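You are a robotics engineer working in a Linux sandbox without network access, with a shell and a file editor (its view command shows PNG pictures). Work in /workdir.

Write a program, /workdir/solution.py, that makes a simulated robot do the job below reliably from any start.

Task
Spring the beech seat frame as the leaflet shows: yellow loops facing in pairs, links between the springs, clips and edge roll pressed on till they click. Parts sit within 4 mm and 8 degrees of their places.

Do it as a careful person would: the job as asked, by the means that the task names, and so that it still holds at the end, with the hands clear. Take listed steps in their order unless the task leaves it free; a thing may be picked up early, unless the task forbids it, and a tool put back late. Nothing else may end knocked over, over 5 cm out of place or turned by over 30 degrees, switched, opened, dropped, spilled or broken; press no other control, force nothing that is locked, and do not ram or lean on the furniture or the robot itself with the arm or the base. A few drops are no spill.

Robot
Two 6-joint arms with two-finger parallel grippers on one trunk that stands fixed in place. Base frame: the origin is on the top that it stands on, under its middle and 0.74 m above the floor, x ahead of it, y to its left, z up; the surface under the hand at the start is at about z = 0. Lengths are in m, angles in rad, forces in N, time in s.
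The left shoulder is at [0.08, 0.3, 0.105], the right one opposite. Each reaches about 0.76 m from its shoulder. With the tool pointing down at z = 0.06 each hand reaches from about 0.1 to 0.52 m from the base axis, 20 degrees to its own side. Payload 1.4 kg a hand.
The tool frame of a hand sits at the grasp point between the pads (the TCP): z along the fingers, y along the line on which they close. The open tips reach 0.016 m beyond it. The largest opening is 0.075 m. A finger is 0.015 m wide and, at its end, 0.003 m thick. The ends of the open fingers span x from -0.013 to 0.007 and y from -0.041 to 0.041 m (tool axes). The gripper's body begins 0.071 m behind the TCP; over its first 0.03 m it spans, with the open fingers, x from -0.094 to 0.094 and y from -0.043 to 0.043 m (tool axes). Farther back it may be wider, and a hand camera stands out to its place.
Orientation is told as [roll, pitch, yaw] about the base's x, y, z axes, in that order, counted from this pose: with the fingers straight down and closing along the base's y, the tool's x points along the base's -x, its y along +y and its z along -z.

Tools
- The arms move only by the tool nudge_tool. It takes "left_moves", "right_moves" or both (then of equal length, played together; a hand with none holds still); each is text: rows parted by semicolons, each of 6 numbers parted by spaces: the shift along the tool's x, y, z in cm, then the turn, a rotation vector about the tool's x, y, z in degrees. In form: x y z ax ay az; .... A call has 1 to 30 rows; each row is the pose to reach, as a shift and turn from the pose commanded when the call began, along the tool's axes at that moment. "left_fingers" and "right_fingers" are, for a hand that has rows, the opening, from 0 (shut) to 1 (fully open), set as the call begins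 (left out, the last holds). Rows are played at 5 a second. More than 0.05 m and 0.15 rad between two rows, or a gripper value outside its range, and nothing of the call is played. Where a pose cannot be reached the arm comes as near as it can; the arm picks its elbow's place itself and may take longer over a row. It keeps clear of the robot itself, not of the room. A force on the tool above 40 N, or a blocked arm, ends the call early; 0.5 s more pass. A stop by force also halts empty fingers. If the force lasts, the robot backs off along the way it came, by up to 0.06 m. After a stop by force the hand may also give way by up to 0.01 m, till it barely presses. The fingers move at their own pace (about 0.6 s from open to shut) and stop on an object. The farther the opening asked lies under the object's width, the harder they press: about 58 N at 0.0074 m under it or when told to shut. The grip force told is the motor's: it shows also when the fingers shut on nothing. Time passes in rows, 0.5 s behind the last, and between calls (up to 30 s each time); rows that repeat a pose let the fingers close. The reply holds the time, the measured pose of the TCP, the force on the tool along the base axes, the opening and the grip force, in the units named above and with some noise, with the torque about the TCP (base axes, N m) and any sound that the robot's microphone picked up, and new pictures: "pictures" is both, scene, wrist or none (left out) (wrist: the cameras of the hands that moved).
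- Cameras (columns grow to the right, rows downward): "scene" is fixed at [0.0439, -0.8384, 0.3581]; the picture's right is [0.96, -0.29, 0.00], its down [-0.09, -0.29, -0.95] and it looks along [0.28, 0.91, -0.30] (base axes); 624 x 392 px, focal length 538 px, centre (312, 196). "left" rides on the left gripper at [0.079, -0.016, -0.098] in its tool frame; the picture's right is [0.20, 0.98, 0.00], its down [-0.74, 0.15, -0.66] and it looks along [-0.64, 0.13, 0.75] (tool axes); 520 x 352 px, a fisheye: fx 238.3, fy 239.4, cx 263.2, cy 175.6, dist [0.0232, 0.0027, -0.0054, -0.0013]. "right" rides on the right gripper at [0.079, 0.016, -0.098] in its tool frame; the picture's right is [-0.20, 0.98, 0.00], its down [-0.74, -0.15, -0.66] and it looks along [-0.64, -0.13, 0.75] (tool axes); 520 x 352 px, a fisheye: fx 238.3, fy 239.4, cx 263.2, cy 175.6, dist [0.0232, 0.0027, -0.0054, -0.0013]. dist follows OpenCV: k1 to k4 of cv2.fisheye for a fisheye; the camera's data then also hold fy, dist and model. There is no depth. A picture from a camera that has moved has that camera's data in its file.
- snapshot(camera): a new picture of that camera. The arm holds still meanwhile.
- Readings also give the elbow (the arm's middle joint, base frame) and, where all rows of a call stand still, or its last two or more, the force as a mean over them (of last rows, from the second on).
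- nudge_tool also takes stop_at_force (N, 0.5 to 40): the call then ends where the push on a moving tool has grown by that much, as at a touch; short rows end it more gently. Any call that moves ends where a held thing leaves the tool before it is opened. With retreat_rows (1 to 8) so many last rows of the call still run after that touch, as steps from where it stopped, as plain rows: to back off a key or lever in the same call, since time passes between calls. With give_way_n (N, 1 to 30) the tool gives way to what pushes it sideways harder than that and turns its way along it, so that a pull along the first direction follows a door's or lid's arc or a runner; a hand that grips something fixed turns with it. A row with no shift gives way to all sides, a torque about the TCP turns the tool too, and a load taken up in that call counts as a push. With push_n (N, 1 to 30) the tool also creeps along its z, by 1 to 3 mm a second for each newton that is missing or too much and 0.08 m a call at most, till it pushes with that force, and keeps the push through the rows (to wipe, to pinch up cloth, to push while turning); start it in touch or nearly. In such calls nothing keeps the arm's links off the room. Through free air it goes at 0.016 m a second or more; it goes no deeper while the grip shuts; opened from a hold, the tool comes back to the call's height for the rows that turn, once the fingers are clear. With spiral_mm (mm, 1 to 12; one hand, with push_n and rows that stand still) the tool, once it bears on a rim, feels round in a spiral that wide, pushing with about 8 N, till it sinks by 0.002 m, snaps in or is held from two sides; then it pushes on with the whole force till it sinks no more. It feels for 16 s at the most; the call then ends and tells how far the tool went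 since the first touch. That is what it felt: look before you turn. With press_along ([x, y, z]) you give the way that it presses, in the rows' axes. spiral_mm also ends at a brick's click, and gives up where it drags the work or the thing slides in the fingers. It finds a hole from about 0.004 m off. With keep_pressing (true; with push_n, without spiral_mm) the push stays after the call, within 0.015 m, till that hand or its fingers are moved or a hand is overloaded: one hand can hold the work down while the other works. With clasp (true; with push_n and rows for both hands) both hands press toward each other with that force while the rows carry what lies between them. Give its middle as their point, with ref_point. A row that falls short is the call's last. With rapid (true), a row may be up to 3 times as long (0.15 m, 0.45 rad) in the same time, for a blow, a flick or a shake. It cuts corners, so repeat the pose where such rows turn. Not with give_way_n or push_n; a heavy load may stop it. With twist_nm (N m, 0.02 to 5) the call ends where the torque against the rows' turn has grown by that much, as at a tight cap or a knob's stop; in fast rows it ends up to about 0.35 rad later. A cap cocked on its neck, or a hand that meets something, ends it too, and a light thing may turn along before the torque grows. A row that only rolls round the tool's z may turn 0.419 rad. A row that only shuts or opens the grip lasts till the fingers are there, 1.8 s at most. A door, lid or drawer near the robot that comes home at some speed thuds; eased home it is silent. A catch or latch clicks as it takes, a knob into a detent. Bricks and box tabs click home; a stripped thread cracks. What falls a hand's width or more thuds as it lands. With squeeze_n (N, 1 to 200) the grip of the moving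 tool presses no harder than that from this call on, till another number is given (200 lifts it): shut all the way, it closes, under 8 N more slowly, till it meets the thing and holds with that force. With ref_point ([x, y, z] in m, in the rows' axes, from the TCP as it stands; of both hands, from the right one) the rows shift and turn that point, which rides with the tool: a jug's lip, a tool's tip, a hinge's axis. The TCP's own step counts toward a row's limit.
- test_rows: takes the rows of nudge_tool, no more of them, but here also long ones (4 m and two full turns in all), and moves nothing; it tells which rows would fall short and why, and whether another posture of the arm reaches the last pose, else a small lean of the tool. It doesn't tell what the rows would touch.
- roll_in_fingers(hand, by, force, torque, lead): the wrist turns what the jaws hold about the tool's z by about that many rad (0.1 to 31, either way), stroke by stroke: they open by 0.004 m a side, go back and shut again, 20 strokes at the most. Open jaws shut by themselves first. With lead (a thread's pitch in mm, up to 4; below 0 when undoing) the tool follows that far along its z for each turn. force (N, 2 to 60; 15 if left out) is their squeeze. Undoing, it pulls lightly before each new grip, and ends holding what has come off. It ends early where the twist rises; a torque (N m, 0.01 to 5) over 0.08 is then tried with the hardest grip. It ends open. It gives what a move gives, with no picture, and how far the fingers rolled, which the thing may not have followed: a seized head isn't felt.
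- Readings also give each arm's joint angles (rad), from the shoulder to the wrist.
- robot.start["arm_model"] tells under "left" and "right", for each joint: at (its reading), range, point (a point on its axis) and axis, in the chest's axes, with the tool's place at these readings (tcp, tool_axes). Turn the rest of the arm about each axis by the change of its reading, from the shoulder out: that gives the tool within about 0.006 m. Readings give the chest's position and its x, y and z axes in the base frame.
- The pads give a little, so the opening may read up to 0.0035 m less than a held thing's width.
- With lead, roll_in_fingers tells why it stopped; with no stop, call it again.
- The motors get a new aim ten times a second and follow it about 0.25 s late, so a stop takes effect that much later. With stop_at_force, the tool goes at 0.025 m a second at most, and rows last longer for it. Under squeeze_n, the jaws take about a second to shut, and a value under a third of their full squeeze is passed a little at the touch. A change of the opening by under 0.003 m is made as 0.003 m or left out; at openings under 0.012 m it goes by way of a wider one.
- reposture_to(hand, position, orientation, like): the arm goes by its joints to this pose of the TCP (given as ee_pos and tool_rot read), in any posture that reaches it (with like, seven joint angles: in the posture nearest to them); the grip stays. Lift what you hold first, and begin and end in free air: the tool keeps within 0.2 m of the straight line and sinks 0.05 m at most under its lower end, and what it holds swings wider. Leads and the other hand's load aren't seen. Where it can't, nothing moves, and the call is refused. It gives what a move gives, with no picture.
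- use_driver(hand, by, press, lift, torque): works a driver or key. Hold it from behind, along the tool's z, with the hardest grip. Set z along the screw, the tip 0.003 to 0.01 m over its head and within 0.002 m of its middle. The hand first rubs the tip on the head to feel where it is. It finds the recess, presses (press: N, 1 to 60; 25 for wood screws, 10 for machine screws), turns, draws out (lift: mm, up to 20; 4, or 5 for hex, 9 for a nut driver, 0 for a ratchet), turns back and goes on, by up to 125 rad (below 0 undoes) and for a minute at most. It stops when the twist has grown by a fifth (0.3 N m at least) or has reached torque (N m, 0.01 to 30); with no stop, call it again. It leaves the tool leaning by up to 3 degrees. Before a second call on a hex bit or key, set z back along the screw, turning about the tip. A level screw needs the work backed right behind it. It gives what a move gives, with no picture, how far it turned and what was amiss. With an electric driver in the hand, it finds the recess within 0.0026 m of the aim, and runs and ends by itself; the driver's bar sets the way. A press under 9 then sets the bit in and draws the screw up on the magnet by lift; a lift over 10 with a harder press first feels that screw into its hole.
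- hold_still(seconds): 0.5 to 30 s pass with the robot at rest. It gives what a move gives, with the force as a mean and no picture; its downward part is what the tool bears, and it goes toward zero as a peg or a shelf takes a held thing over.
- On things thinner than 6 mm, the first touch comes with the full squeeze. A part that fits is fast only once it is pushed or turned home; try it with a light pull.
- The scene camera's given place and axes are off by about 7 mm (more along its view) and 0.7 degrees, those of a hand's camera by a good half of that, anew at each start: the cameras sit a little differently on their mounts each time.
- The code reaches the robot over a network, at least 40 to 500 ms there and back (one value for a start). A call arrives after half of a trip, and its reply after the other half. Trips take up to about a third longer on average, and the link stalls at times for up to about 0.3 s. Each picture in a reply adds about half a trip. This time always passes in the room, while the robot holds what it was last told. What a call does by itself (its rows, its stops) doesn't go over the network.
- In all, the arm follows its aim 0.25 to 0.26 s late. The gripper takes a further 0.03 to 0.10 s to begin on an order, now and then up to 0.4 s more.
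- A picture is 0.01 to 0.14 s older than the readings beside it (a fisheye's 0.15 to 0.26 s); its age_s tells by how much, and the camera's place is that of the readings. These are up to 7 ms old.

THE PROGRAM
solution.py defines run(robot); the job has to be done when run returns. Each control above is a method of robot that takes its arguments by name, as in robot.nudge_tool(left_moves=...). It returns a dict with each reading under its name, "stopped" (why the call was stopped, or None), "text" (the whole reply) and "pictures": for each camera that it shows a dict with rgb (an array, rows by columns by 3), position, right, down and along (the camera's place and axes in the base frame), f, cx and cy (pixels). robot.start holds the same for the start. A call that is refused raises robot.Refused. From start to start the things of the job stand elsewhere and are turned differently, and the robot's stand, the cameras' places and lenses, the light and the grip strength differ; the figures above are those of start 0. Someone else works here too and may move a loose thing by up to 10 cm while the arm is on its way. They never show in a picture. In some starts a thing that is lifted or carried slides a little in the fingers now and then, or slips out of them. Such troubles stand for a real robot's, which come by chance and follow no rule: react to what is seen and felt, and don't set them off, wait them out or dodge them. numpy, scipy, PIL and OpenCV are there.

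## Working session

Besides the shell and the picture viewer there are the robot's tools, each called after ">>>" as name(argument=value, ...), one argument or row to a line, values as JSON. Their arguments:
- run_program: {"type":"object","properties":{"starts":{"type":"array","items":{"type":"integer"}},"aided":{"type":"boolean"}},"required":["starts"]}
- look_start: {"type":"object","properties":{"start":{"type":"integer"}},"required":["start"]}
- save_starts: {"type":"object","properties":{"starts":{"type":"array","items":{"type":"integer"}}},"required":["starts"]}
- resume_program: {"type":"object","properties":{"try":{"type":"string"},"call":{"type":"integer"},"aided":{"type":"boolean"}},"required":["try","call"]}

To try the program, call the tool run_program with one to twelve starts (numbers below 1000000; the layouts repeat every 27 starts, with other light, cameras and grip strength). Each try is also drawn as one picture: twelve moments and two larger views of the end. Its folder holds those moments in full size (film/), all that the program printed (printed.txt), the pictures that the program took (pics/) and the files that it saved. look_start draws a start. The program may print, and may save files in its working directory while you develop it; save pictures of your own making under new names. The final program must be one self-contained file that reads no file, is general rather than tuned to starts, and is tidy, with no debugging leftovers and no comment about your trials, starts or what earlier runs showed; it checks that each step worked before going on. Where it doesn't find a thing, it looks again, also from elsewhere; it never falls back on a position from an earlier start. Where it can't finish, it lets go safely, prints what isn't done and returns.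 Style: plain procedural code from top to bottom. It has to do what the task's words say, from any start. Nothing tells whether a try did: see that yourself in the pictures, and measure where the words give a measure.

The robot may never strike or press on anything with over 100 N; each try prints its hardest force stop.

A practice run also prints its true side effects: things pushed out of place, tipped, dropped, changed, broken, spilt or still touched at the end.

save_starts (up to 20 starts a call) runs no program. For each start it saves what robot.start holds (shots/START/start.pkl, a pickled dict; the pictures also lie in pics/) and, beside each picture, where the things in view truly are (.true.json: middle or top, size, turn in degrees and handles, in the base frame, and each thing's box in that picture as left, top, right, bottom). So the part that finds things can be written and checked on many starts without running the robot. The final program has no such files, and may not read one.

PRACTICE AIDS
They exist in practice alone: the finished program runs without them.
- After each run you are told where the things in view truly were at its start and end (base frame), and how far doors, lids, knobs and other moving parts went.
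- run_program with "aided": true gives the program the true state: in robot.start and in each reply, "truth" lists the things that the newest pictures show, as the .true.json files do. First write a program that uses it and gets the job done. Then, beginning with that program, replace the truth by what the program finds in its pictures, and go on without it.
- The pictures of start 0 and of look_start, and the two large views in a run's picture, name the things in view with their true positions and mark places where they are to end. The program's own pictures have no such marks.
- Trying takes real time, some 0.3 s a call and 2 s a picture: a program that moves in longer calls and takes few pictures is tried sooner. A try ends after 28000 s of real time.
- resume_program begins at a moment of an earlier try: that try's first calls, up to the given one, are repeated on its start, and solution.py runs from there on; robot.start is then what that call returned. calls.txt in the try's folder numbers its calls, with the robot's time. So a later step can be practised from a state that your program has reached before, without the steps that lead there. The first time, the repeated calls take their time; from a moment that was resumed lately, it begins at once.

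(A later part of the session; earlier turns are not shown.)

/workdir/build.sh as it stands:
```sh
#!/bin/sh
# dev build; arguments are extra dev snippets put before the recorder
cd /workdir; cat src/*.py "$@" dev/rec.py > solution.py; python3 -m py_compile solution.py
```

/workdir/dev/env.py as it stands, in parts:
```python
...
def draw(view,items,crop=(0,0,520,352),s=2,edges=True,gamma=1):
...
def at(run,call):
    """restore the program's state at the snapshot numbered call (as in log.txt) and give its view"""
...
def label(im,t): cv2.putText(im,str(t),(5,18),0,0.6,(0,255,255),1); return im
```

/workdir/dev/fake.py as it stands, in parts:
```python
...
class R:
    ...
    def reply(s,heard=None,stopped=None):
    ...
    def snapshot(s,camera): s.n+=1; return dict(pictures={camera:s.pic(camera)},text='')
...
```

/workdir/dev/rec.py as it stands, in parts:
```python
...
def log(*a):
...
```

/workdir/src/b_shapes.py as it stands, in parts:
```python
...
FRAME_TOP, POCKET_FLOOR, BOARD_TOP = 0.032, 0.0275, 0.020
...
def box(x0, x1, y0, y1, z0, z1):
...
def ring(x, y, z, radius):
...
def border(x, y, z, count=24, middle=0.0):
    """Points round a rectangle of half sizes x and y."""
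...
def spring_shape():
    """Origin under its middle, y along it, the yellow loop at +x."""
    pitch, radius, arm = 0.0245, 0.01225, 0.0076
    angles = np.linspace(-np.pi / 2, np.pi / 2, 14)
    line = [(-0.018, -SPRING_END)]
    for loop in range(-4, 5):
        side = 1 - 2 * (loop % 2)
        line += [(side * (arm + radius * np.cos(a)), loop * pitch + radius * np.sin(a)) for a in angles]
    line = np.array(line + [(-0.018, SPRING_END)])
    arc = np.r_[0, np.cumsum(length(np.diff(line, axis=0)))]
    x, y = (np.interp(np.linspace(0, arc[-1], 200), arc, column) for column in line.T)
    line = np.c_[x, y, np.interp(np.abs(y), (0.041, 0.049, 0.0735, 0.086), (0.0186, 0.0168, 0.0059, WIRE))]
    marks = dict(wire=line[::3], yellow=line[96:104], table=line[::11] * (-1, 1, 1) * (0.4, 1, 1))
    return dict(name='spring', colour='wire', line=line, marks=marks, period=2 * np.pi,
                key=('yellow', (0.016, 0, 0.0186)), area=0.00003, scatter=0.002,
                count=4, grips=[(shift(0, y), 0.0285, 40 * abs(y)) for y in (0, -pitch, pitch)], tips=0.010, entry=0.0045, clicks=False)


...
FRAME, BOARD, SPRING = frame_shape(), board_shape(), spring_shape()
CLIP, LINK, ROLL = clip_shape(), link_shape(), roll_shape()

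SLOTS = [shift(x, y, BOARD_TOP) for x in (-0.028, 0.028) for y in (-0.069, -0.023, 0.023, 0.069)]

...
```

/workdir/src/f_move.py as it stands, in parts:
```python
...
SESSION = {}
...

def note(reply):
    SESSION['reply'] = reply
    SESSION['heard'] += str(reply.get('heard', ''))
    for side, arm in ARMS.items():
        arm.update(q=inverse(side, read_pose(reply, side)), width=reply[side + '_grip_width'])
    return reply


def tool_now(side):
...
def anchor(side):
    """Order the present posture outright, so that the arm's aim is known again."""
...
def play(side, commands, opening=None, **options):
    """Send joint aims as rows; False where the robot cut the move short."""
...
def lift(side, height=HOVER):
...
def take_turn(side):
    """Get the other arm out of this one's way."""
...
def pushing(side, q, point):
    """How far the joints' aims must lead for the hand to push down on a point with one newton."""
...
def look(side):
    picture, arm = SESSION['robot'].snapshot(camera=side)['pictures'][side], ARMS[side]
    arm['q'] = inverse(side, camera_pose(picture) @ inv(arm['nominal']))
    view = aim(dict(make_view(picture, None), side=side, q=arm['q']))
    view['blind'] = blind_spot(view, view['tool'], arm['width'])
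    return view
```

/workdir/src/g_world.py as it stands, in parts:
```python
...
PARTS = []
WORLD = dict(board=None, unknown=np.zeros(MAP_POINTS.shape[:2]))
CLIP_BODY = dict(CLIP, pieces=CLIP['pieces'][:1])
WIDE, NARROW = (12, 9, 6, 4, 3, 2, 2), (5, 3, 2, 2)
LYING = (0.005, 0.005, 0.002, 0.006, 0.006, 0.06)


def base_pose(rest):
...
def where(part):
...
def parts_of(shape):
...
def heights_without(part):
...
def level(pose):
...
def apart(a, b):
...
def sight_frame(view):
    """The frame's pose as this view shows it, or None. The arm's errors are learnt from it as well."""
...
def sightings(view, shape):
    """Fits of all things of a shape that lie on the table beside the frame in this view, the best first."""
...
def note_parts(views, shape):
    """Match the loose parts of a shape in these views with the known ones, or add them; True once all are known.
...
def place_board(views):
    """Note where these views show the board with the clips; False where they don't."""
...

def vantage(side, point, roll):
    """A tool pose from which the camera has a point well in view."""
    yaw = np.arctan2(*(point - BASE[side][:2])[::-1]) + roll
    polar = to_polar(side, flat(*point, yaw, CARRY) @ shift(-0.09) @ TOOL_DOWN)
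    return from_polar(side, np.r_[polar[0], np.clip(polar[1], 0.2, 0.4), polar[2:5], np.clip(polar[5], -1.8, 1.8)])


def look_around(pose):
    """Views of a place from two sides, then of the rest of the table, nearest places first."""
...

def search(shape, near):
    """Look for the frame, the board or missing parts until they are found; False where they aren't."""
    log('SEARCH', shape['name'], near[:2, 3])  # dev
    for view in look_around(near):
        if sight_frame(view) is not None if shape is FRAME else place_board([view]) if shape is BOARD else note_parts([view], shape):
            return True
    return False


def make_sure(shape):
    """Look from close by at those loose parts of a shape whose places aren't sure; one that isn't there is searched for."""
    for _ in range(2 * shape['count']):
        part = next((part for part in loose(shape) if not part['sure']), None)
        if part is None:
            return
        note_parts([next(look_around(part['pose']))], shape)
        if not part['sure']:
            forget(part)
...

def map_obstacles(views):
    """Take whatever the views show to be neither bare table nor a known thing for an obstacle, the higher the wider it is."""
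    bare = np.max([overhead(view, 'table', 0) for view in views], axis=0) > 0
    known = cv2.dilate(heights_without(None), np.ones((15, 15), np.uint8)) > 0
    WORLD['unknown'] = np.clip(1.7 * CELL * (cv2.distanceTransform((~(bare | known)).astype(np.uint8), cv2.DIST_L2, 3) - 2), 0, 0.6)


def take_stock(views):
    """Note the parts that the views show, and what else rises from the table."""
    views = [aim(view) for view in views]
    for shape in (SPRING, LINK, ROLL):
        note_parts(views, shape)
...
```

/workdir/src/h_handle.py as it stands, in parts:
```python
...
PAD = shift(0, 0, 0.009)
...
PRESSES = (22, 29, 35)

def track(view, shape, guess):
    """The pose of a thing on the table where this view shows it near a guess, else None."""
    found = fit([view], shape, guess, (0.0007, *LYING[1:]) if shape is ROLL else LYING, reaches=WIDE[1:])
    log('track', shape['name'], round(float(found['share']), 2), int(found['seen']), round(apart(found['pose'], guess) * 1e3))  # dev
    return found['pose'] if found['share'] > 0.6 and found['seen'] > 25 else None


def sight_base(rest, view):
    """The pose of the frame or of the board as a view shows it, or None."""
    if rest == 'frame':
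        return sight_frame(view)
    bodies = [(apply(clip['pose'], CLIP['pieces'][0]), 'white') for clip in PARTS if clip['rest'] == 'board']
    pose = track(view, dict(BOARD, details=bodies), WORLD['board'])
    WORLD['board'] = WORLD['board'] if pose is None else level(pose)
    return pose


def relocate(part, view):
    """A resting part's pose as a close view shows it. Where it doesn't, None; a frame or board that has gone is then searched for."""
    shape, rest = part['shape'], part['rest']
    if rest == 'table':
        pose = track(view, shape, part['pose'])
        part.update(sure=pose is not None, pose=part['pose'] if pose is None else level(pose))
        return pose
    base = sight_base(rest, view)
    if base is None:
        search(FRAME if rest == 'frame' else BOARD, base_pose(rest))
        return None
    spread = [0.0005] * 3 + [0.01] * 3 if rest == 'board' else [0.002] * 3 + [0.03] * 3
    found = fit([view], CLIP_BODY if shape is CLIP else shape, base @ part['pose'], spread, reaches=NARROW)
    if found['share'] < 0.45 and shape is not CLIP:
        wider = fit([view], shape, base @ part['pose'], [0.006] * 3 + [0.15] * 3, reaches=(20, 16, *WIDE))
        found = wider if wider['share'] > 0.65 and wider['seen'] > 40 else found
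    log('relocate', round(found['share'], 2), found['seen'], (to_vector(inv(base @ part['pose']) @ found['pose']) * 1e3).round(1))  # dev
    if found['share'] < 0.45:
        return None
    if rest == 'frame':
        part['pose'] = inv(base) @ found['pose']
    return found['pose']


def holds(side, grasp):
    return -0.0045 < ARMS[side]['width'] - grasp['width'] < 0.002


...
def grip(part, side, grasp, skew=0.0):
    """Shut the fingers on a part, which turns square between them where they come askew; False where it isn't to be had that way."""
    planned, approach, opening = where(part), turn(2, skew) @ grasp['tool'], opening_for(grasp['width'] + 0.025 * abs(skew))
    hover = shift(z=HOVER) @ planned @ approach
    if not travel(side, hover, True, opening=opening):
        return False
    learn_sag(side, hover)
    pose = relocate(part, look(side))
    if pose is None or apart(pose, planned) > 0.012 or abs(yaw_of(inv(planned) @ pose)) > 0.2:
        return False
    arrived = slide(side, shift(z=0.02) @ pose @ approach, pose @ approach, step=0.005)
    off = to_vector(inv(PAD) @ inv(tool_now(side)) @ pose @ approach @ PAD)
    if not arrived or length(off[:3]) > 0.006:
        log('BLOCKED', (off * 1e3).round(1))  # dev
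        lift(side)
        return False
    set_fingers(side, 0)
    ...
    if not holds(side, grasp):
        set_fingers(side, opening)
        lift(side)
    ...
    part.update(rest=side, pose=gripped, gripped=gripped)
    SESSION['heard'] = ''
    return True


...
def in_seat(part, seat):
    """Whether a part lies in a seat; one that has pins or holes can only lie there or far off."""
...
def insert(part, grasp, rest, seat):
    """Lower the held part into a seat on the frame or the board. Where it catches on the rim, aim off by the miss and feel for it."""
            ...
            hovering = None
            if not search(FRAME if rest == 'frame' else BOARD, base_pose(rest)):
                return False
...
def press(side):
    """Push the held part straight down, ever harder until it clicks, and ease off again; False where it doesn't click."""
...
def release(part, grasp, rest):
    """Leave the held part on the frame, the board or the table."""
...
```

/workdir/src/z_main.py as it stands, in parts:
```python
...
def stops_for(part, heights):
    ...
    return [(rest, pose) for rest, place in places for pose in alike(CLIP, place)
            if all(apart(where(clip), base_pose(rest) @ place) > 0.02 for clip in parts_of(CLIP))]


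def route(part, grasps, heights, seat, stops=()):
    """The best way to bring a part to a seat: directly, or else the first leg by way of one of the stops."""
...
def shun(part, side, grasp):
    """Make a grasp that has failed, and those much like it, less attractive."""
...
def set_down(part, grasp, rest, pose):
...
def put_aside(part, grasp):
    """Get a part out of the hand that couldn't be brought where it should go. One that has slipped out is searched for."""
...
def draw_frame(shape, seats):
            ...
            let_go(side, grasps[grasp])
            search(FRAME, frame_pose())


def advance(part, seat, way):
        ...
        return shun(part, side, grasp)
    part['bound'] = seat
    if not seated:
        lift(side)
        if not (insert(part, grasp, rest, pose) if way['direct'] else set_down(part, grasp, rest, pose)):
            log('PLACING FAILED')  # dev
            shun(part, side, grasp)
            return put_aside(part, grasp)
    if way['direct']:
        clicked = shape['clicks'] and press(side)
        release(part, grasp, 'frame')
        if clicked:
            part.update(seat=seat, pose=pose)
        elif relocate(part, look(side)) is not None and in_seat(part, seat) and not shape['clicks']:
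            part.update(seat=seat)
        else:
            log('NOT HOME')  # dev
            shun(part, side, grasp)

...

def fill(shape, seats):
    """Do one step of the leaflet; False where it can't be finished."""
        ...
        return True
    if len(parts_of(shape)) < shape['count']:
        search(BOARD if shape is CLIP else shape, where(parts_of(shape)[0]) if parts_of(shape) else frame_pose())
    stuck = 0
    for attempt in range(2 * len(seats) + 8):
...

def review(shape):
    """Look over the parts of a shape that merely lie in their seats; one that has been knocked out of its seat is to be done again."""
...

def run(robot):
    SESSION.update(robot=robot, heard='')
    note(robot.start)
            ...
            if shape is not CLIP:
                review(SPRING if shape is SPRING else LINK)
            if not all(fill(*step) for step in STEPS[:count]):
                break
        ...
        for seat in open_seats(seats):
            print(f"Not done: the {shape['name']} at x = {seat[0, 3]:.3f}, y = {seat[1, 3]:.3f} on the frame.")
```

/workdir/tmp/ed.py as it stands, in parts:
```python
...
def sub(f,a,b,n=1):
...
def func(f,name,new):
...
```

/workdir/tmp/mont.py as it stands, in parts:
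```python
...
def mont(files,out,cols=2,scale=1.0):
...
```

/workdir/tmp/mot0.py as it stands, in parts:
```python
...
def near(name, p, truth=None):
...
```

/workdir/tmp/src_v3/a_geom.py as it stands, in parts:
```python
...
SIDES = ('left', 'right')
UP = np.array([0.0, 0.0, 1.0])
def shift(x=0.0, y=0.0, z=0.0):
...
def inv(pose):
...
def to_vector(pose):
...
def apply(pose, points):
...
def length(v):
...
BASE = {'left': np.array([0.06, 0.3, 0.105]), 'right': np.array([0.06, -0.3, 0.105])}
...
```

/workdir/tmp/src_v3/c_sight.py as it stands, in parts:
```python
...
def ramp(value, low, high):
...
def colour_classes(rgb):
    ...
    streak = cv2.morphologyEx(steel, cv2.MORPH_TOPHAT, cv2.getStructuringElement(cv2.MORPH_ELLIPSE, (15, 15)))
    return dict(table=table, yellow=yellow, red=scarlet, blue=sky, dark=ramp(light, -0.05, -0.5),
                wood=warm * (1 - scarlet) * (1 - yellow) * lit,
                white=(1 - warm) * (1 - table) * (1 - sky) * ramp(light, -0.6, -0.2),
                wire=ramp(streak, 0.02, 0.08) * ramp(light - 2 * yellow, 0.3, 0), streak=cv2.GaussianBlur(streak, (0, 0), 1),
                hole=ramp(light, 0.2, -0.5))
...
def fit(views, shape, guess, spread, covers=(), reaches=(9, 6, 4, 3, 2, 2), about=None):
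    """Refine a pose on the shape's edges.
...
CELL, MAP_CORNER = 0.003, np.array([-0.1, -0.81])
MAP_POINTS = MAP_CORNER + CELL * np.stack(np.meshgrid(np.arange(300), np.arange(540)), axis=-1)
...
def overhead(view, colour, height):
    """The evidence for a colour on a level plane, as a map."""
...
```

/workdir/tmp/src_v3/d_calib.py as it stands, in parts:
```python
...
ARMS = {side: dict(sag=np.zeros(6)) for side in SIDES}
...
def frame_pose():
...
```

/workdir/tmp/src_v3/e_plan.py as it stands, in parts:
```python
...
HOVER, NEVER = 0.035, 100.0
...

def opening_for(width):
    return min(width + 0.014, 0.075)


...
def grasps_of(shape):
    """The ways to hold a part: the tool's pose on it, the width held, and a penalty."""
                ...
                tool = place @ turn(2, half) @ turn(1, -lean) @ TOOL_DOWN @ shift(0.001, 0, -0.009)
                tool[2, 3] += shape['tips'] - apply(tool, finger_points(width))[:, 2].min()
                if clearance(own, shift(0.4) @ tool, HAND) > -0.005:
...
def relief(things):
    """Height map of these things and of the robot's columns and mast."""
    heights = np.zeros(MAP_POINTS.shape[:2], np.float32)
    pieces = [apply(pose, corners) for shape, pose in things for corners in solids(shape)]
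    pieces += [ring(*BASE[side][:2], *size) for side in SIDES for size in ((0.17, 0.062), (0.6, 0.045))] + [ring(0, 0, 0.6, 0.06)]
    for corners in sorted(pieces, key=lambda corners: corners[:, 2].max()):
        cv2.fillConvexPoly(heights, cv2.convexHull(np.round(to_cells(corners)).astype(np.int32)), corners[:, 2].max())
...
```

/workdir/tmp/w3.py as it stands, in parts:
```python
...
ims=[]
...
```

View /workdir/tmp/m.png

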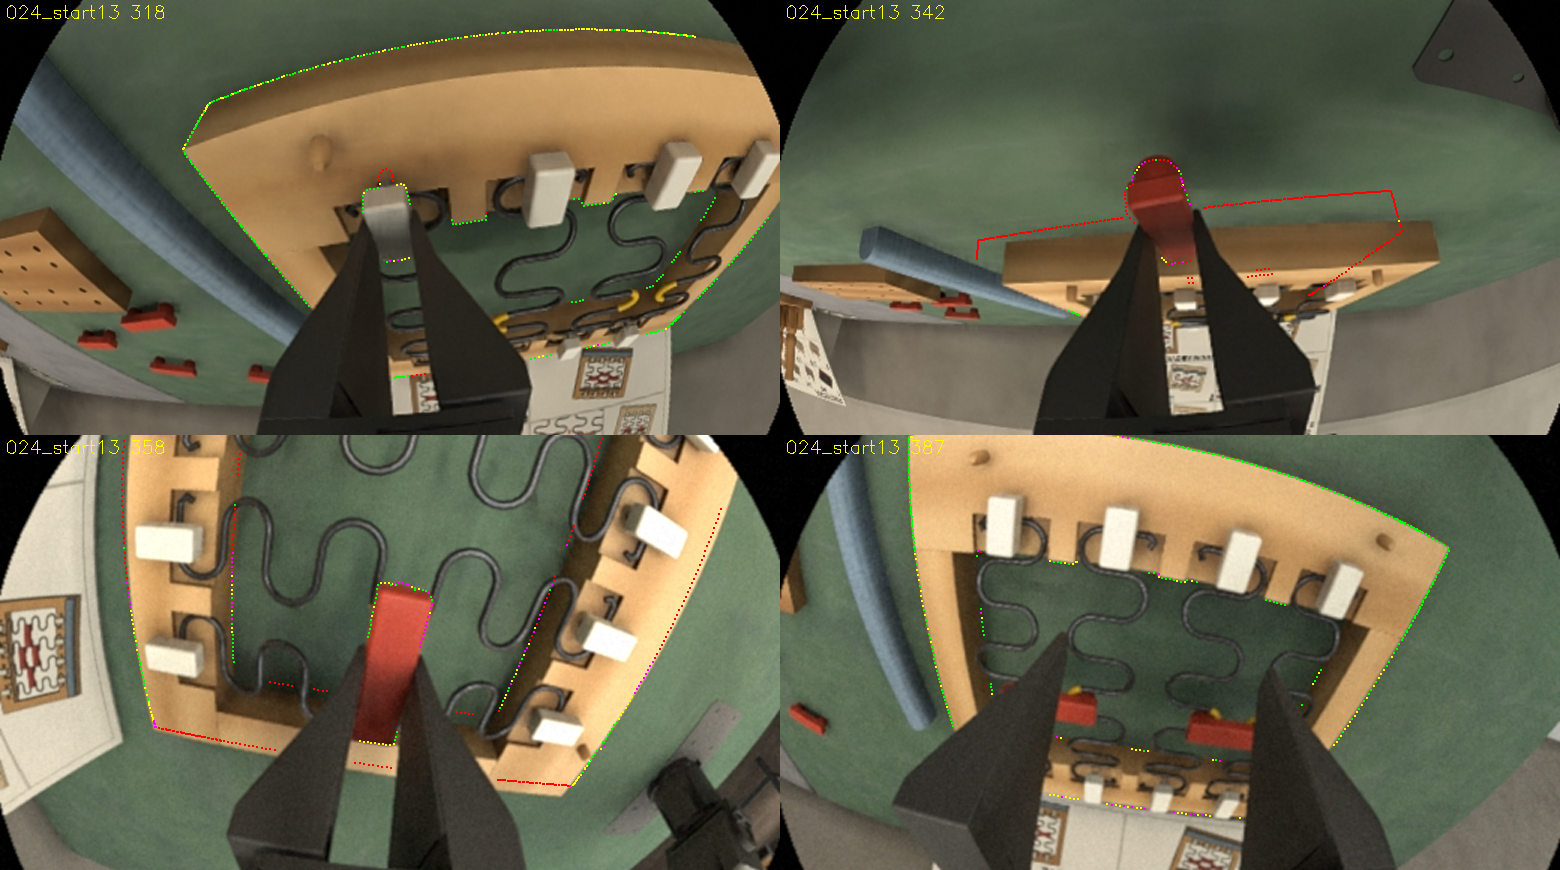

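```bash
cd /workdir
cp -r src tmp/src_v4 && cat tmp/ed.py && cat > tmp/e7.py <<'EOF'
exec(open('tmp/ed.py').read())
# obstacles
sub(E,"""    pieces += [ring(*BASE[side][:2], *size) for side in SIDES for size in ((0.17, 0.062), (0.6, 0.045))] + [ring(0, 0, 0.6, 0.06)]
    for corners in sorted(pieces, key=lambda corners: corners[:, 2].max()):""",
"""    for corners in sorted(pieces + TRUNK, key=lambda corners: corners[:, 2].max()):""")
sub(E,"""Height map of these things and of the robot's columns and mast.""","""Height map of these things and of the robot's trunk.""")
sub(E,"""

def opening_for(width):""","""TRUNK = [ring(0, 0, 0.6, 0.06)] + [piece + BASE[side] * (1, 1, 0) for side in SIDES for piece in
                                   (box(-0.04, 0.04, -0.102, 0.102, 0, 0.055), ring(0, 0, 0.17, 0.056), ring(0, 0, 0.6, 0.045))]


def opening_for(width):""")
sub(E,"tool[2, 3] += shape['tips'] - apply","tool[2, 3] += place[2, 3] + shape['tips'] - apply")
sub(B,"""                count=4, grips=[(shift(0, y), 0.0285, 40 * abs(y)) for y in (0, -pitch, pitch)], tips=0.010, entry=0.0045, clicks=False)""",
"""                count=4, grips=grips, tips=0.010, entry=0.0045, clicks=False)""")
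sub(B,"""    return dict(name='spring',""","""    grips = [(shift(0, loop * pitch, -0.005 * (abs(loop) == 2)), 0.0285, loop ** 2) for loop in (0, -1, 1, -2, 2)]
    return dict(name='spring',""")
func(G,'map_obstacles','''def map_obstacles(views):
    """Take whatever the views show to be neither bare table nor a known thing for an obstacle, the higher the wider it is.

    A margin round the robot's columns counts as one, too.
    """
    bare = np.max([overhead(view, 'table', 0) for view in views], axis=0) > 0
    known = cv2.dilate(heights_without(None), np.ones((15, 15), np.uint8)) > 0
    depth = CELL * (cv2.distanceTransform((~(bare | known)).astype(np.uint8), cv2.DIST_L2, 3) - 2)
    columns = np.any([length(MAP_POINTS - BASE[side][:2]) < 0.075 for side in SIDES], axis=0)
    WORLD['unknown'] = np.clip(1.7 * depth, 0.17 * columns, 0.6)
''')
# stray clips
sub(C,"""    return dict(table=table, yellow=yellow, red=scarlet, blue=sky, dark=ramp(light, -0.05, -0.5),
                wood=warm * (1 - scarlet) * (1 - yellow) * lit,
                white=(1 - warm) * (1 - table) * (1 - sky) * ramp(light, -0.6, -0.2),
""","""    white = (1 - warm) * (1 - table) * (1 - sky) * ramp(light, -0.6, -0.2)
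    return dict(table=table, yellow=yellow, red=scarlet, blue=sky, dark=ramp(light, -0.05, -0.5),
                wood=warm * (1 - scarlet) * (1 - yellow) * lit, white=white, not_white=1 - white,
""")
sub(B,"""SLOTS = [""","""CLIP_BODY = dict(CLIP, pieces=CLIP['pieces'][:1])
BOARD_CLIP = dict(colour='white', pieces=[CLIP['pieces'][0] + BOARD_TOP * UP], key=('white', (0, 0, 0.028)), area=0.0003, scatter=0.005,
                  marks=dict(white=border(0.013, 0.005, 0.029), not_white=border(0.027, 0.019, 0.026)))

SLOTS = [""")
sub(G,"CLIP_BODY = dict(CLIP, pieces=CLIP['pieces'][:1])\n","")
func(G,'search','''def search(shape, near):
    """Look for missing parts of a shape until all are found."""
    log('SEARCH', shape['name'], near[:2, 3])  # dev
    for view in look_around(near):
        if note_parts([view], shape):
            return


def find_base(rest):
    """Look for the frame or the board until a view shows it: that view and its pose there, or None."""
    log('FIND', rest)  # dev
    for view in look_around(frame_pose() if base_pose(rest) is None else base_pose(rest)):
        base = sight_base(rest, view) if rest == 'frame' or place_board([view]) else None
        if base is not None:
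            return view, base
    return None
''')
s=open(H).read()
a=s.index('def track('); b=s.index('def holds(')
open(H,'w').write(s[:a]+s[b:])
sub(G,"def vantage(",'''def track(view, shape, guess):
    """The pose of a thing on the table where this view shows it near a guess, else None."""
    found = fit([view], shape, guess, (0.0007, *LYING[1:]) if shape is ROLL else LYING, reaches=WIDE[1:])
    log('track', shape['name'], round(float(found['share']), 2), int(found['seen']), round(apart(found['pose'], guess) * 1e3))  # dev
    return found['pose'] if found['share'] > 0.6 and found['seen'] > 25 else None


def sight_base(rest, view):
    """The pose of the frame or of the board as a view shows it, or None."""
    if rest == 'frame':
        return sight_frame(view)
    bodies = [(apply(clip['pose'], CLIP['pieces'][0]), 'white') for clip in PARTS if clip['rest'] == 'board']
    pose = track(view, dict(BOARD, details=bodies), WORLD['board'])
    WORLD['board'] = WORLD['board'] if pose is None else level(pose)
    return pose


def stray_clips(part, view, base):
    """Fits of clips that stand on the board near this one's slot and are none of the others."""
    others = [where(clip) for clip in parts_of(CLIP) if clip is not part]
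    poses = [base @ level(inv(base) @ found['pose']) @ shift(z=BOARD_TOP) for found in sightings(view, BOARD_CLIP)]
    return [fit([view], CLIP_BODY, pose, (0.003, 0.003, 0.0005, 0.01, 0.01, 0.1), reaches=NARROW) for pose in poses
            if apart(pose, where(part)) < 0.12 and all(apart(pose, other) > 0.015 for other in others)]


def refit(part, view, base):
    """The pose of a part on the frame or on the board, which this view shows at the pose 'base'; None where it isn't seen."""
    shape, on_board = part['shape'], part['rest'] == 'board'
    spread = [0.0005] * 3 + [0.01] * 3 if on_board else [0.002] * 3 + [0.03] * 3
    found = fit([view], CLIP_BODY if shape is CLIP else shape, base @ part['pose'], spread, reaches=NARROW)
    if found['share'] < 0.45:
        others = (stray_clips(part, view, base) if on_board else [] if shape is CLIP else
                  [fit([view], shape, base @ part['pose'], [0.006] * 3 + [0.15] * 3, reaches=(20, 16, *WIDE))])
        log('OTHERS', round(found['share'], 2), [(round(other['share'], 2), other['seen']) for other in others])  # dev
        found = max([other for other in others if other['share'] > 0.65 and other['seen'] > 30], key=worth, default=None)
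        if found is None:
            return None
    log('relocate', round(found['share'], 2), found['seen'], (to_vector(inv(base @ part['pose']) @ found['pose']) * 1e3).round(1))  # dev
    if not on_board or apart(found['pose'], base @ part['pose']) > 0.004:
        part['pose'] = inv(base) @ found['pose']
    return found['pose']


def relocate(part, view):
    """A resting part's pose as a close view shows it. Where it doesn't, None; a frame or board that has gone is then searched for."""
    if part['rest'] == 'table':
        pose = track(view, part['shape'], part['pose'])
        part.update(sure=pose is not None, pose=part['pose'] if pose is None else level(pose))
        return pose
    base = sight_base(part['rest'], view)
    if base is None:
        find_base(part['rest'])
        return None
    return refit(part, view, base)


def vantage(''')
sub(H,"if not search(FRAME if rest == 'frame' else BOARD, base_pose(rest)):","if not find_base(rest):")
sub(Z,"            search(FRAME, frame_pose())","            find_base('frame')")
sub(Z,"base_pose(rest) @ place) > 0.02 for","base_pose(rest) @ place) > 0.035 for")
# clicks
sub(F,"""    SESSION['heard'] += str(reply.get('heard', ''))
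""","""    listen(reply)
""")
sub(F,"def note(reply):",'''def listen(reply):
    """Keep count of the parts that have been heard to snap in and not to pop out again."""
    sounds = str(reply.get('heard', ''))
    SESSION['clicks'] += sounds.count('snap') - sounds.count('pop')
    return reply


def note(reply):''')
sub(F,"""    SESSION['reply'] = reply
    listen(reply)
""","""    SESSION['reply'] = listen(reply)
""")
sub(F,"picture, arm = SESSION['robot'].snapshot(camera=side)['pictures'][side], ARMS[side]","picture, arm = listen(SESSION['robot'].snapshot(camera=side))['pictures'][side], ARMS[side]")
sub(H,"    SESSION['heard'] = ''\n","")
func(H,'press','''def press(side, clicks):
    """Push the held part straight down, ever harder until more than so many clicks have been heard, and ease off where it has got to."""
    arm, force = ARMS[side], 0
    start, lead = arm['command'], pushing(side, arm['q'], (tool_now(side) @ PAD)[:3, 3])
    for harder in PRESSES:
        if SESSION['clicks'] > clicks:
            break
        if not play(side, start + np.outer([*np.arange(harder, force, -4)[::-1], harder, harder], lead)):
            return anchor(side)
        log('PRESS', harder, SESSION['reply'].get(side + '_mean force'), 'z', round(tool_now(side)[2, 3] * 1e3, 1))  # dev
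        force = harder
    play(side, np.linspace(arm['command'], arm['q'] - arm['sag'] + lead, 4)[1:])
    log('EASED', SESSION['reply'].get(side + '_force'), 'z', round(tool_now(side)[2, 3] * 1e3, 1))  # dev
''')
sub(Z,"""    part['bound'] = seat
    if not seated:
        lift(side)
        if not (insert(part, grasp, rest, pose) if way['direct'] else set_down(part, grasp, rest, pose)):
            log('PLACING FAILED')  # dev
            shun(part, side, grasp)
            return put_aside(part, grasp)
    if way['direct']:
        clicked = shape['clicks'] and press(side)
        release(part, grasp, 'frame')
        if clicked:
            part.update(seat=seat, pose=pose)
        elif relocate(part, look(side)) is not None and in_seat(part, seat) and not shape['clicks']:
            part.update(seat=seat)
""","""    part['bound'] = seat
    if not seated:
        lift(side)
    clicks = SESSION['clicks']
    if not (seated or (insert if way['direct'] else set_down)(part, grasp, rest, pose)):
        log('PLACING FAILED')  # dev
        shun(part, side, grasp)
        return put_aside(part, grasp)
    if way['direct']:
        if shape['clicks']:
            press(side, clicks)
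        release(part, grasp, 'frame')
        if shape['clicks'] and SESSION['clicks'] > clicks:
            part.update(seat=seat, pose=pose)
        elif relocate(part, look(side)) is not None and in_seat(part, seat) and (seated or not shape['clicks']):
            part.update(seat=seat)
""")
sub(Z,"""    if len(parts_of(shape)) < shape['count']:
        search(BOARD if shape is CLIP else shape, where(parts_of(shape)[0]) if parts_of(shape) else frame_pose())
""","""    if shape is CLIP:
        review(CLIP, 'board')
    elif len(parts_of(shape)) < shape['count']:
        search(shape, where(parts_of(shape)[0]) if parts_of(shape) else frame_pose())
""")
s=open(Z).read()
a=s.index('def review('); b=s.index('def run(')
s=s[:a]+s[b:]
s=s.replace("def fill(",'''def review(shape, rest):
    """Look over the parts of a shape on the board or on the frame; one that has been knocked out of its seat is to be done again."""
    sight = find_base(rest)
    for part in parts_of(shape) if sight else ():
        if part['rest'] == rest and refit(part, *sight) is not None and 'seat' in part and not in_seat(part, part['seat']):
            log('REOPENED', shape['name'], part['seat'][:2, 3])  # dev
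            del part['seat']


def pressed_parts():
    return [part for part in PARTS if 'seat' in part and part['shape']['clicks']]


def press_again():
    """While a click is missing or one was heard to come undone, press the clips and the roll once more, one by one."""
    for part in pressed_parts()[::-1]:
        for _ in range(2 * (SESSION['clicks'] < len(pressed_parts()))):
            way = route(part, grasps_of(part['shape']), heights_without(part), part['seat'])
            side, grasp = way['side'], way['grasp']
            log('AGAIN', part['seat'][:2, 3], side, way['cost'])  # dev
            take_turn(side)
            if way['cost'] < NEVER and grip(part, side, grasp):
                press(side, SESSION['clicks'])
                release(part, grasp, 'frame')
                break
            shun(part, side, grasp)


def fill(''')
open(Z,'w').write(s)
sub(Z,"SESSION.update(robot=robot, heard='')","SESSION.update(robot=robot, clicks=0)")
sub(Z,"""                review(SPRING if shape is SPRING else LINK)
""","""                review(SPRING if shape is SPRING else LINK, 'frame')
            if shape['clicks']:
                press_again()
""")
sub(Z,"""on the frame.")""","""on the frame.")
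    if SESSION['clicks'] < len(pressed_parts()):
        print('Not done: a clip or the edge roll is in its place but has not been heard to click.')""")
EOF
python3 tmp/e7.py && ./build.sh && grep -n "heard" src/*.py dev/fake.py dev/onlyroll.py; cat dev/onlyroll.py; cat dev/fake.py
```

```text
import re
def sub(f,a,b,n=1):
    s=open(f).read(); assert s.count(a)>=1,(f,a); assert n!=1 or s.count(a)==1,(f,a,s.count(a)); open(f,'w').write(s.replace(a,b))
def func(f,name,new):
    s=open(f).read(); m=re.search(r'^def %s\([^\n]*\n(?:(?:[ \t][^\n]*)?\n)*'%name,s,re.M)
    assert m,(f,name); tail='\n\n' if m.end()<len(s) else ''
    open(f,'w').write(s[:m.start()]+(new.strip('\n')+'\n'+tail if new else '')+s[m.end():])
A,B,C,D,E,F,G,H,Z=['/workdir/src/%s.py'%n for n in 'a_geom b_shapes c_sight d_calib e_plan f_move g_world h_handle z_main'.split()]
src/f_move.py:19:    """Keep count of the parts that have been heard to snap in and not to pop out again."""
src/f_move.py:20:    sounds = str(reply.get('heard', ''))
src/h_handle.py:120:    """Push the held part straight down, ever harder until more than so many clicks have been heard, and ease off where it has got to."""
src/z_main.py:161:    """While a click is missing or one was heard to come undone, press the clips and the roll once more, one by one."""
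src/z_main.py:226:        print('Not done: a clip or the edge roll is in its place but has not been heard to click.')
dev/fake.py:40:    def reply(s,heard=None,stopped=None):
dev/fake.py:41:        r=dict(stopped=stopped,text='time'+('\nheard: '+heard if heard else ''),pictures={},time=s.t); s.n+=1
dev/fake.py:42:        if heard: r['heard']=heard
dev/fake.py:65:        heard=stopped=None
dev/fake.py:96:                        if at(held)[2,3]<y[2,3]-.004 and not held.get('home') and held['shape']['clicks']: held['home']=True; heard='snap'
dev/fake.py:107:                        if abs(tip[1])<.01 and abs(tip[0])<np.concatenate(p['shape']['pieces'])[:,0].max() and tip[2]<0: p.update(home=True,pose=shift(z=-.004)@p['pose']); heard='snap'
dev/fake.py:114:        return s.reply(heard,stopped)
STEPS[:] = STEPS[-1:]
# offline stand-in: python3 dev/fake.py LAYOUT [events]; events like move:frame:12 (at pick n), drop:3, slip:5
import os,sys,pickle,runpy,time,numpy as np,cv2
from scipy.spatial.transform import Rotation as Ro
lay=int(sys.argv[1]); EV=[e.split(':') for e in sys.argv[2:]]
d='/tmp/fake/%d'%lay; os.makedirs(d,exist_ok=True); os.chdir(d)
g=runpy.run_path('/workdir/solution.py')['run'].__globals__; globals().update({k:v for k,v in g.items() if not k.startswith('_') and k!='run'})
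L=pickle.load(open('/workdir/dev/layouts.pkl','rb'))[lay]; rng=np.random.default_rng(lay)
B=L['clips'][0]@shift(0.028,-0.069,-0.02)
W=dict(frame=L['frame'],board=B,table=np.eye(4))
P=[dict(shape=S,pose=X,on='table') for S,l in((SPRING,L['springs']),(LINK,L['links']),(ROLL,L['roll'])) for X in l]+[dict(shape=CLIP,pose=x,on='board') for x in SLOTS]
COL=dict(wood=(215,180,135),white=(200,205,205),red=(190,60,45),blue=(90,125,165),dark=(45,45,45),hole=(40,30,20))
def at(p): return W[p['on']]@p['pose']
class R:
    Refused=KeyError
    def __init__(s):
        st=pickle.load(open(f'/workdir/shots/{lay}/start.pkl','rb')); s.st=st; s.w={}; s.cmd={}; s.M={}; s.t=0; s.picks=0; s.n=0; s.pics=0
        for h in SIDES: W[h]=s.cmd[h]=read_pose(st,h); s.w[h]=0.075; s.M[h]=inv(W[h])@camera_pose(st['pictures'][h])
        s.start=dict(s.reply(),pictures={h:s.pic(h) for h in SIDES})
    def pic(s,h):
        s.pics+=1; p=s.st['pictures'][h]; C=W[h]@s.M[h]; im=np.zeros((704,1040,3),np.uint8); im[:]=(88,110,92)
        v=dict(camera=C,dist=np.array(p['dist']),focal=2*np.array([p['f'],p['fy']]),centre=2*np.array([p['cx'],p['cy']])+.5)
        def poly(c,col):
            if ((c-C[:3,3])@C[:3,2]).max()<0.01: return
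            cv2.fillPoly(im,[np.round((project(v,rim(v,c,3)[0]))*16).astype(np.int32)],col,shift=4)
        def show(S,X):
            for c in S.get('pieces',()): poly(apply(X,c),COL[S['colour']])
            for c,k in S.get('details',()): poly(apply(X,c),COL[k])
            if 'line' in S:
                l=apply(X,S['line']); px=np.round(project(v,l)*16).astype(int); z=length(l-C[:3,3])
                for i in range(199):
                    if (l[i]-C[:3,3])@C[:3,2]>0.02: cv2.line(im,tuple(px[i]),tuple(px[i+1]),(225,190,50) if 94<=i<105 else (62,65,70),max(1,int(.004*v['focal'][0]/z[i])),shift=4)
        show(FRAME,W['frame']); show(BOARD,W['board'])
        for q in sorted(P,key=lambda q:at(q)[2,3]-0.01*length(at(q)[:3,3]-C[:3,3])):
            show(CLIP_BODY if q['shape'] is CLIP and q['on'] in('frame','board') else q['shape'],at(q))
        show(finger_shape(s.w[h]),W[h])
        im=cv2.GaussianBlur(cv2.resize(im,(520,352),interpolation=cv2.INTER_AREA),(0,0),.7)
        im=np.clip(im+rng.normal(size=im.shape)*2,0,255).astype(np.uint8)
        if os.environ.get('PICS'): cv2.imwrite('%03d.png'%s.n,im[...,::-1])
        return dict(p,rgb=im,position=C[:3,3],right=C[:3,0],down=C[:3,1],along=C[:3,2])
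    def reply(s,heard=None,stopped=None):
        r=dict(stopped=stopped,text='time'+('\nheard: '+heard if heard else ''),pictures={},time=s.t); s.n+=1
        if heard: r['heard']=heard
        for h in SIDES:
            r.update({h+'_ee_pos':W[h][:3,3],h+'_tool_rot':Ro.from_matrix((W[h]@TOOL_DOWN)[:3,:3]).as_euler('xyz'),h+'_grip_width':s.w[h],h+'_grip_force':0,h+'_joint angles':[0]*7,h+'_force':[0,0,0]})
        return r
    def snapshot(s,camera): s.n+=1; return dict(pictures={camera:s.pic(camera)},text='')
    def reposture_to(s,hand,position,orientation,like=None):
        X=shift(*position); X[:3,:3]=Ro.from_euler('xyz',orientation).as_matrix(); W[hand]=s.cmd[hand]=X@TOOL_DOWN; return s.reply()
    def test_rows(s,**k): return s.reply()
    def seat(s,p):
        for S,seats in STEPS:
            for x in seats:
                if S is p['shape']:
                    for y in alike(S,x):
                        e=to_vector(inv(W['frame']@y)@at(p))
                        if length(e[:2])<.012 and abs(e[5])<.3 and e[2]<0.016: return y,length(e[:2])
        return None,1
    def free(s,p,fall=False):
        y,e=s.seat(p)
        if e<0.003: p.update(on='frame',pose=y if p.get('home') or not p['shape']['clicks'] else shift(z=.004)@y)
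        else:
            if not fall and at(p)[2,3]>0.006: print('DROPPED',p['shape']['name'],at(p)[:3,3])
            p.update(pose=level(at(p)),on='table')
    def nudge_tool(s,**k):
        heard=stopped=None
        for h in SIDES:
            if h+'_moves' not in k: continue
            held=next((p for p in P if p['on']==h),None); o=k.get(h+'_fingers')
            if o is not None:
                assert 0<=o<=1
                if held and o*.075>s.w[h]: s.free(held); held=None
                if not held:
                    old,s.w[h]=s.w[h],o*.075; s.fr=None; t=apply(inv(W['frame'])@W[h],np.array([0,0,.012]))
                    if o==0 and abs(abs(t[0])-.146)<.006 and abs(t[1])<.1 and t[2]<.028: s.fr=(h,inv(W[h])@W['frame']); s.w[h]=.027
                    for p in P:
                        X=inv(W[h]@shift(0,0,.009))@at(p)
                        for G,w,_ in p['shape']['grips']:
                            mid=apply(X@G,np.array([0,0,p['shape']['tips']+.004]))
                            if o==0 and abs(mid[0])<.012 and abs(mid[2])<.012 and abs(mid[1])<(old-w)/2 and abs((X@G)[1,1])>.9 and not held:
                                Y=at(p); a=wrap(np.arctan2(W[h][1,1],W[h][0,1])-np.arctan2((Y@G)[1,1],(Y@G)[0,1]),np.pi); p.update(on='table',pose=Y@G@turn(2,a)@inv(G))
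                                held=p; p.update(pose=shift(0,-mid[1],0)@inv(W[h])@at(p),on=h,home=False); s.w[h]=w-.001; s.picks+=1; s.since=0
            rows=np.array([r.split() for r in k[h+'_moves'].split(';')],float)/np.repeat([100,180/np.pi],3); assert len(rows)<=30
            Q=[np.eye(4)]+[from_vector(v) for v in rows]; c0=s.cmd[h]; s.t+=.2*len(rows)+.7
            for a,b in zip(Q,Q[1:]):
                v=to_vector(inv(a)@b); assert length(v[:3])<=0.05 and length(v[3:])<=0.15,v
                W[h]=s.cmd[h]=c0@b
                if getattr(s,'fr',None) and s.fr[0]==h: W['frame']=level(W[h]@s.fr[1])
                if margin(inverse(h,W[h]))<-0.19: print('LIMIT',h,s.n,inverse(h,W[h]))
                if held and len(rows)>8:
                    if not hasattr(s,'H') or s.H[0]!=(s.picks,): s.H=((s.picks,),relief([(FRAME,W['frame']),(BOARD,W['board'])]+[(p['shape'],at(p)) for p in P if p is not held]))
                    c=clearance(s.H[1],at(held),footprint(held['shape'],0)); v2=to_vector(inv(c0@a)@W[h]); mv=length((c0@a)[:2,3]-W[h][:2,3])
                    if c<0 and mv>0.015: print('SCRAPE',held['shape']['name'],s.n,round(c,3),W[h][:3,3].round(2))
                if held:
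                    y,e=s.seat(held)
                    if y is not None and at(held)[2,3]<y[2,3]-0.003:
                        if at(held)[2,3]<y[2,3]-.004 and not held.get('home') and held['shape']['clicks']: held['home']=True; heard='snap'
                        W[h]=(W['frame']@y)@inv(held['pose']) if at(held)[2,3]<y[2,3]-.006 else W[h]
                    for e in EV:
                        if e[0] in('drop','slip') and int(e[1])==s.picks and W[h][2,3]>0.1:
                            EV.remove(e); print('event',e,held['shape']['name'])
                            if e[0]=='slip': held['pose']=PAD@from_vector([.002,0,.003,0,.1,0])@inv(PAD)@held['pose']
                            else: s.free(held,True); held=None; s.w[h]=0; stopped='lost'; break
                    if stopped: break
                for p in P:
                    if not held and p['on']=='frame' and p['shape']['clicks'] and not p.get('home') and s.w[h]<.01:
                        tip=apply(inv(at(p))@W[h],np.array([0,0,.016]))
                        if abs(tip[1])<.01 and abs(tip[0])<np.concatenate(p['shape']['pieces'])[:,0].max() and tip[2]<0: p.update(home=True,pose=shift(z=-.004)@p['pose']); heard='snap'
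            for e in EV:
                if e[0]=='move' and int(e[2])<=s.picks and not held and W[h][2,3]>0.1:
                    EV.remove(e); print('event',e); D=flat(*np.array(e[3:6],float))
                    if e[1] in W: W[e[1]]=shift(*D[:3,3])@W[e[1]]@turn(2,yaw_of(D))
                    else:
                        p=[p for p in P if p['shape']['name'].endswith(e[1]) and p['on']=='table'][-1]; p['pose']=shift(*D[:3,3])@p['pose']@turn(2,yaw_of(D))
        return s.reply(heard,stopped)
t=time.time(); r=R(); g['run'](r)
ok=sum(p['on']=='frame' and (p.get('home') or not p['shape']['clicks']) for p in P)
print('layout',lay,'in place',ok,'of 17; picks',r.picks,'calls',r.n,'pics',r.pics,'sim %.0f s, cpu %.0f s'%(r.t,time.time()-t))
```

```bash
cd /workdir && cat > tmp/e7b.py <<'EOF'
exec(open('tmp/ed.py').read())
sub(G,"""        base = sight_base(rest, view) if rest == 'frame' or place_board([view]) else None
""","""        base = None if base_pose(rest) is None else sight_base(rest, view)
        if base is None and rest == 'board' and place_board([view]):
            base = sight_base(rest, view)
""")
EOF
python3 tmp/e7b.py; ./build.sh; grep -E "=====|GRIP FAILED|relocate 0\.[0-4]|track board" runs/024_start26/log.txt | sed -n 8,60p | cut -c1-120
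```

```text
[132] track board 0.87 419 5
[147] ===== clip right cost 2.8 True width 0.016 lean 35 at [-0.  0.] [ 0.22  -0.402  0.357] [-0.031   0.1103] 
[152] track board 0.69 430 4
[164] ===== clip left cost 2.7 True width 0.032 lean 35 at [0. 0.] [ 0.227 -0.252  0.373] [-0.093   0.1103] 
[170] track board 0.69 367 2
[182] ===== clip right cost 1.1 True width 0.016 lean 25 at [-0.  0.] [ 0.258 -0.338  0.369] [0.031  0.1103] 
[187] track board 0.76 418 1
[199] ===== clip right cost 0.7 True width 0.016 lean -10 at [-0.  0.] [ 0.243 -0.295  0.368] [-0.093  -0.1103] 
[203] track board 0.84 437 2
[203] relocate 0.11 6 [-0.1 -0.3  0.   0.7 -0.2 -1. ]
[203] GRIP FAILED
[203] ===== clip right cost 1.0 True width 0.032 lean 15 at [0. 0.] [ 0.24  -0.295  0.367] [-0.093  -0.1103] 
[205] track board 0.68 270 2
[205] relocate 0.12 7 [ 0.1 -0.1  0.1  0.2  0.  -0.1]
[205] GRIP FAILED
[205] ===== clip right cost 0.7 True width 0.016 lean -10 at [-0.  0.] [ 0.206 -0.358  0.368] [-0.093  -0.1103] 
[208] track board 0.86 322 2
[223] ===== clip right cost 0.7 True width 0.032 lean -5 at [0. 0.] [ 0.187 -0.315  0.37 ] [ 0.093  -0.1103] 
[228] track board 0.8 297 2
[245] ===== clip right cost 0.7 True width 0.032 lean -0 at [-0. -0.] [ 0.242 -0.294  0.369] [ 0.031  -0.1103] 
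[249] track board 0.68 171 2
[249] relocate 0.09 5 [-0.  -0.1 -0.   0.2 -0.  -0.2]
[249] GRIP FAILED
[249] ===== clip right cost 1.0 True width 0.016 lean -0 at [-0.  0.] [ 0.242 -0.295  0.369] [ 0.031  -0.1103] 
[251] track board 0.76 271 1
[251] relocate 0.09 5 [ 0.1 -0.2  0.1  0.2 -0.  -0.4]
[251] GRIP FAILED
[251] ===== clip right cost 1.6 True width 0.032 lean -5 at [0. 0.] [ 0.242 -0.295  0.368] [0.093  0.1103] 
[253] track board 0.7 216 0
[253] relocate 0.13 7 [ 0.1 -0.1  0.1  0.4  0.1 -0.2]
[253] GRIP FAILED
[253] ===== clip right cost 1.9 True width 0.032 lean -20 at [-0. -0.] [ 0.242 -0.294  0.37 ] [0.093  0.1103] 
[256] track board 0.75 224 1
[256] relocate 0.11 6 [0.  0.  0.  0.1 0.1 0.3]
[256] GRIP FAILED
[256] ===== clip right cost 1.7 True width 0.032 lean -0 at [-0. -0.] [ 0.241 -0.295  0.369] [ 0.031  -0.1103] 
[258] track board 0.66 166 1
[258] relocate 0.05 3 [ 0.   0.   0.  -0.1 -0.2  0.3]
[258] GRIP FAILED
[258] ===== clip right cost 2.2 True width 0.032 lean -25 at [0. 0.] [ 0.242 -0.296  0.368] [0.093  0.1103] 
[261] track board 0.71 169 2
[261] relocate 0.09 5 [ 0.1 -0.1  0.   0.4  0.2 -0.3]
[261] GRIP FAILED
[261] ===== clip right cost 2.3 True width 0.032 lean 20 at [0. 0.] [ 0.241 -0.294  0.37 ] [0.093  0.1103] 
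[263] track board 0.64 192 2
[263] relocate 0.16 9 [ 0.1 -0.1  0.1  0.1  0.2  0.1]
[263] GRIP FAILED
[263] ===== clip right cost 2.0 True width 0.016 lean -0 at [-0.  0.] [ 0.243 -0.295  0.366] [ 0.031  -0.1103] 
[265] track board 0.76 270 1
[265] relocate 0.11 6 [ 0.  -0.1  0.   0.2 -0.1 -0.6]
[265] GRIP FAILED
[265] ===== clip right cost 2.6 True width 0.032 lean -5 at [0. 0.] [ 0.242 -0.294  0.37 ] [0.093  0.1103] 
[267] track board 0.71 219 0
```

```bash
cd /workdir && cat > tmp/q2.py <<'EOF'
exec(open('/workdir/dev/env.py').read())
r='024_start26'; ims=[]
L=[]
log=lambda *a: L.append(a) if a[0] in('OTHERS',) else None
for c in (132,152,170,187,203,205,249,253,258,263):
    v=at(r,c); base=sight_base('board',v); L.clear(); t=time.time()
    if base is None: print(c,'no board'); continue
    res=[]
    for p in PARTS:
        if p['rest']=='board':
            o=p['pose']; x=refit(p,v,base)
            if p['pose'] is not o: res.append((to_vector(o)[[0,1]]*1e3,to_vector(p['pose'])*1e3))
    print(c,res,L,round(time.time()-t,1))
    ims.append(label(draw(v,[(CLIP_BODY,base@p['pose']) for p in PARTS if p['rest']=='board'],s=1,crop=(0,0,520,290)),c))
mont(ims,'tmp/m.png',3,1)
EOF
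python3 tmp/q2.py
```

```text
Traceback (most recent call last):
  File "/workdir/tmp/q2.py", line 6, in <module>
    v=at(r,c); base=sight_base('board',v); L.clear(); t=time.time()
  File "<string>", line 81, in at
  File "/workdir/src/f_move.py", line 187, in look
    picture, arm = listen(SESSION['robot'].snapshot(camera=side))['pictures'][side], ARMS[side]
                   ~~~~~~^^^^^^^^^^^^^^^^^^^^^^^^^^^^^^^^^^^^^^^^
  File "/workdir/src/f_move.py", line 21, in listen
    SESSION['clicks'] += sounds.count('snap') - sounds.count('pop')
    ~~~~~~~^^^^^^^^^^
KeyError: 'clicks'
```

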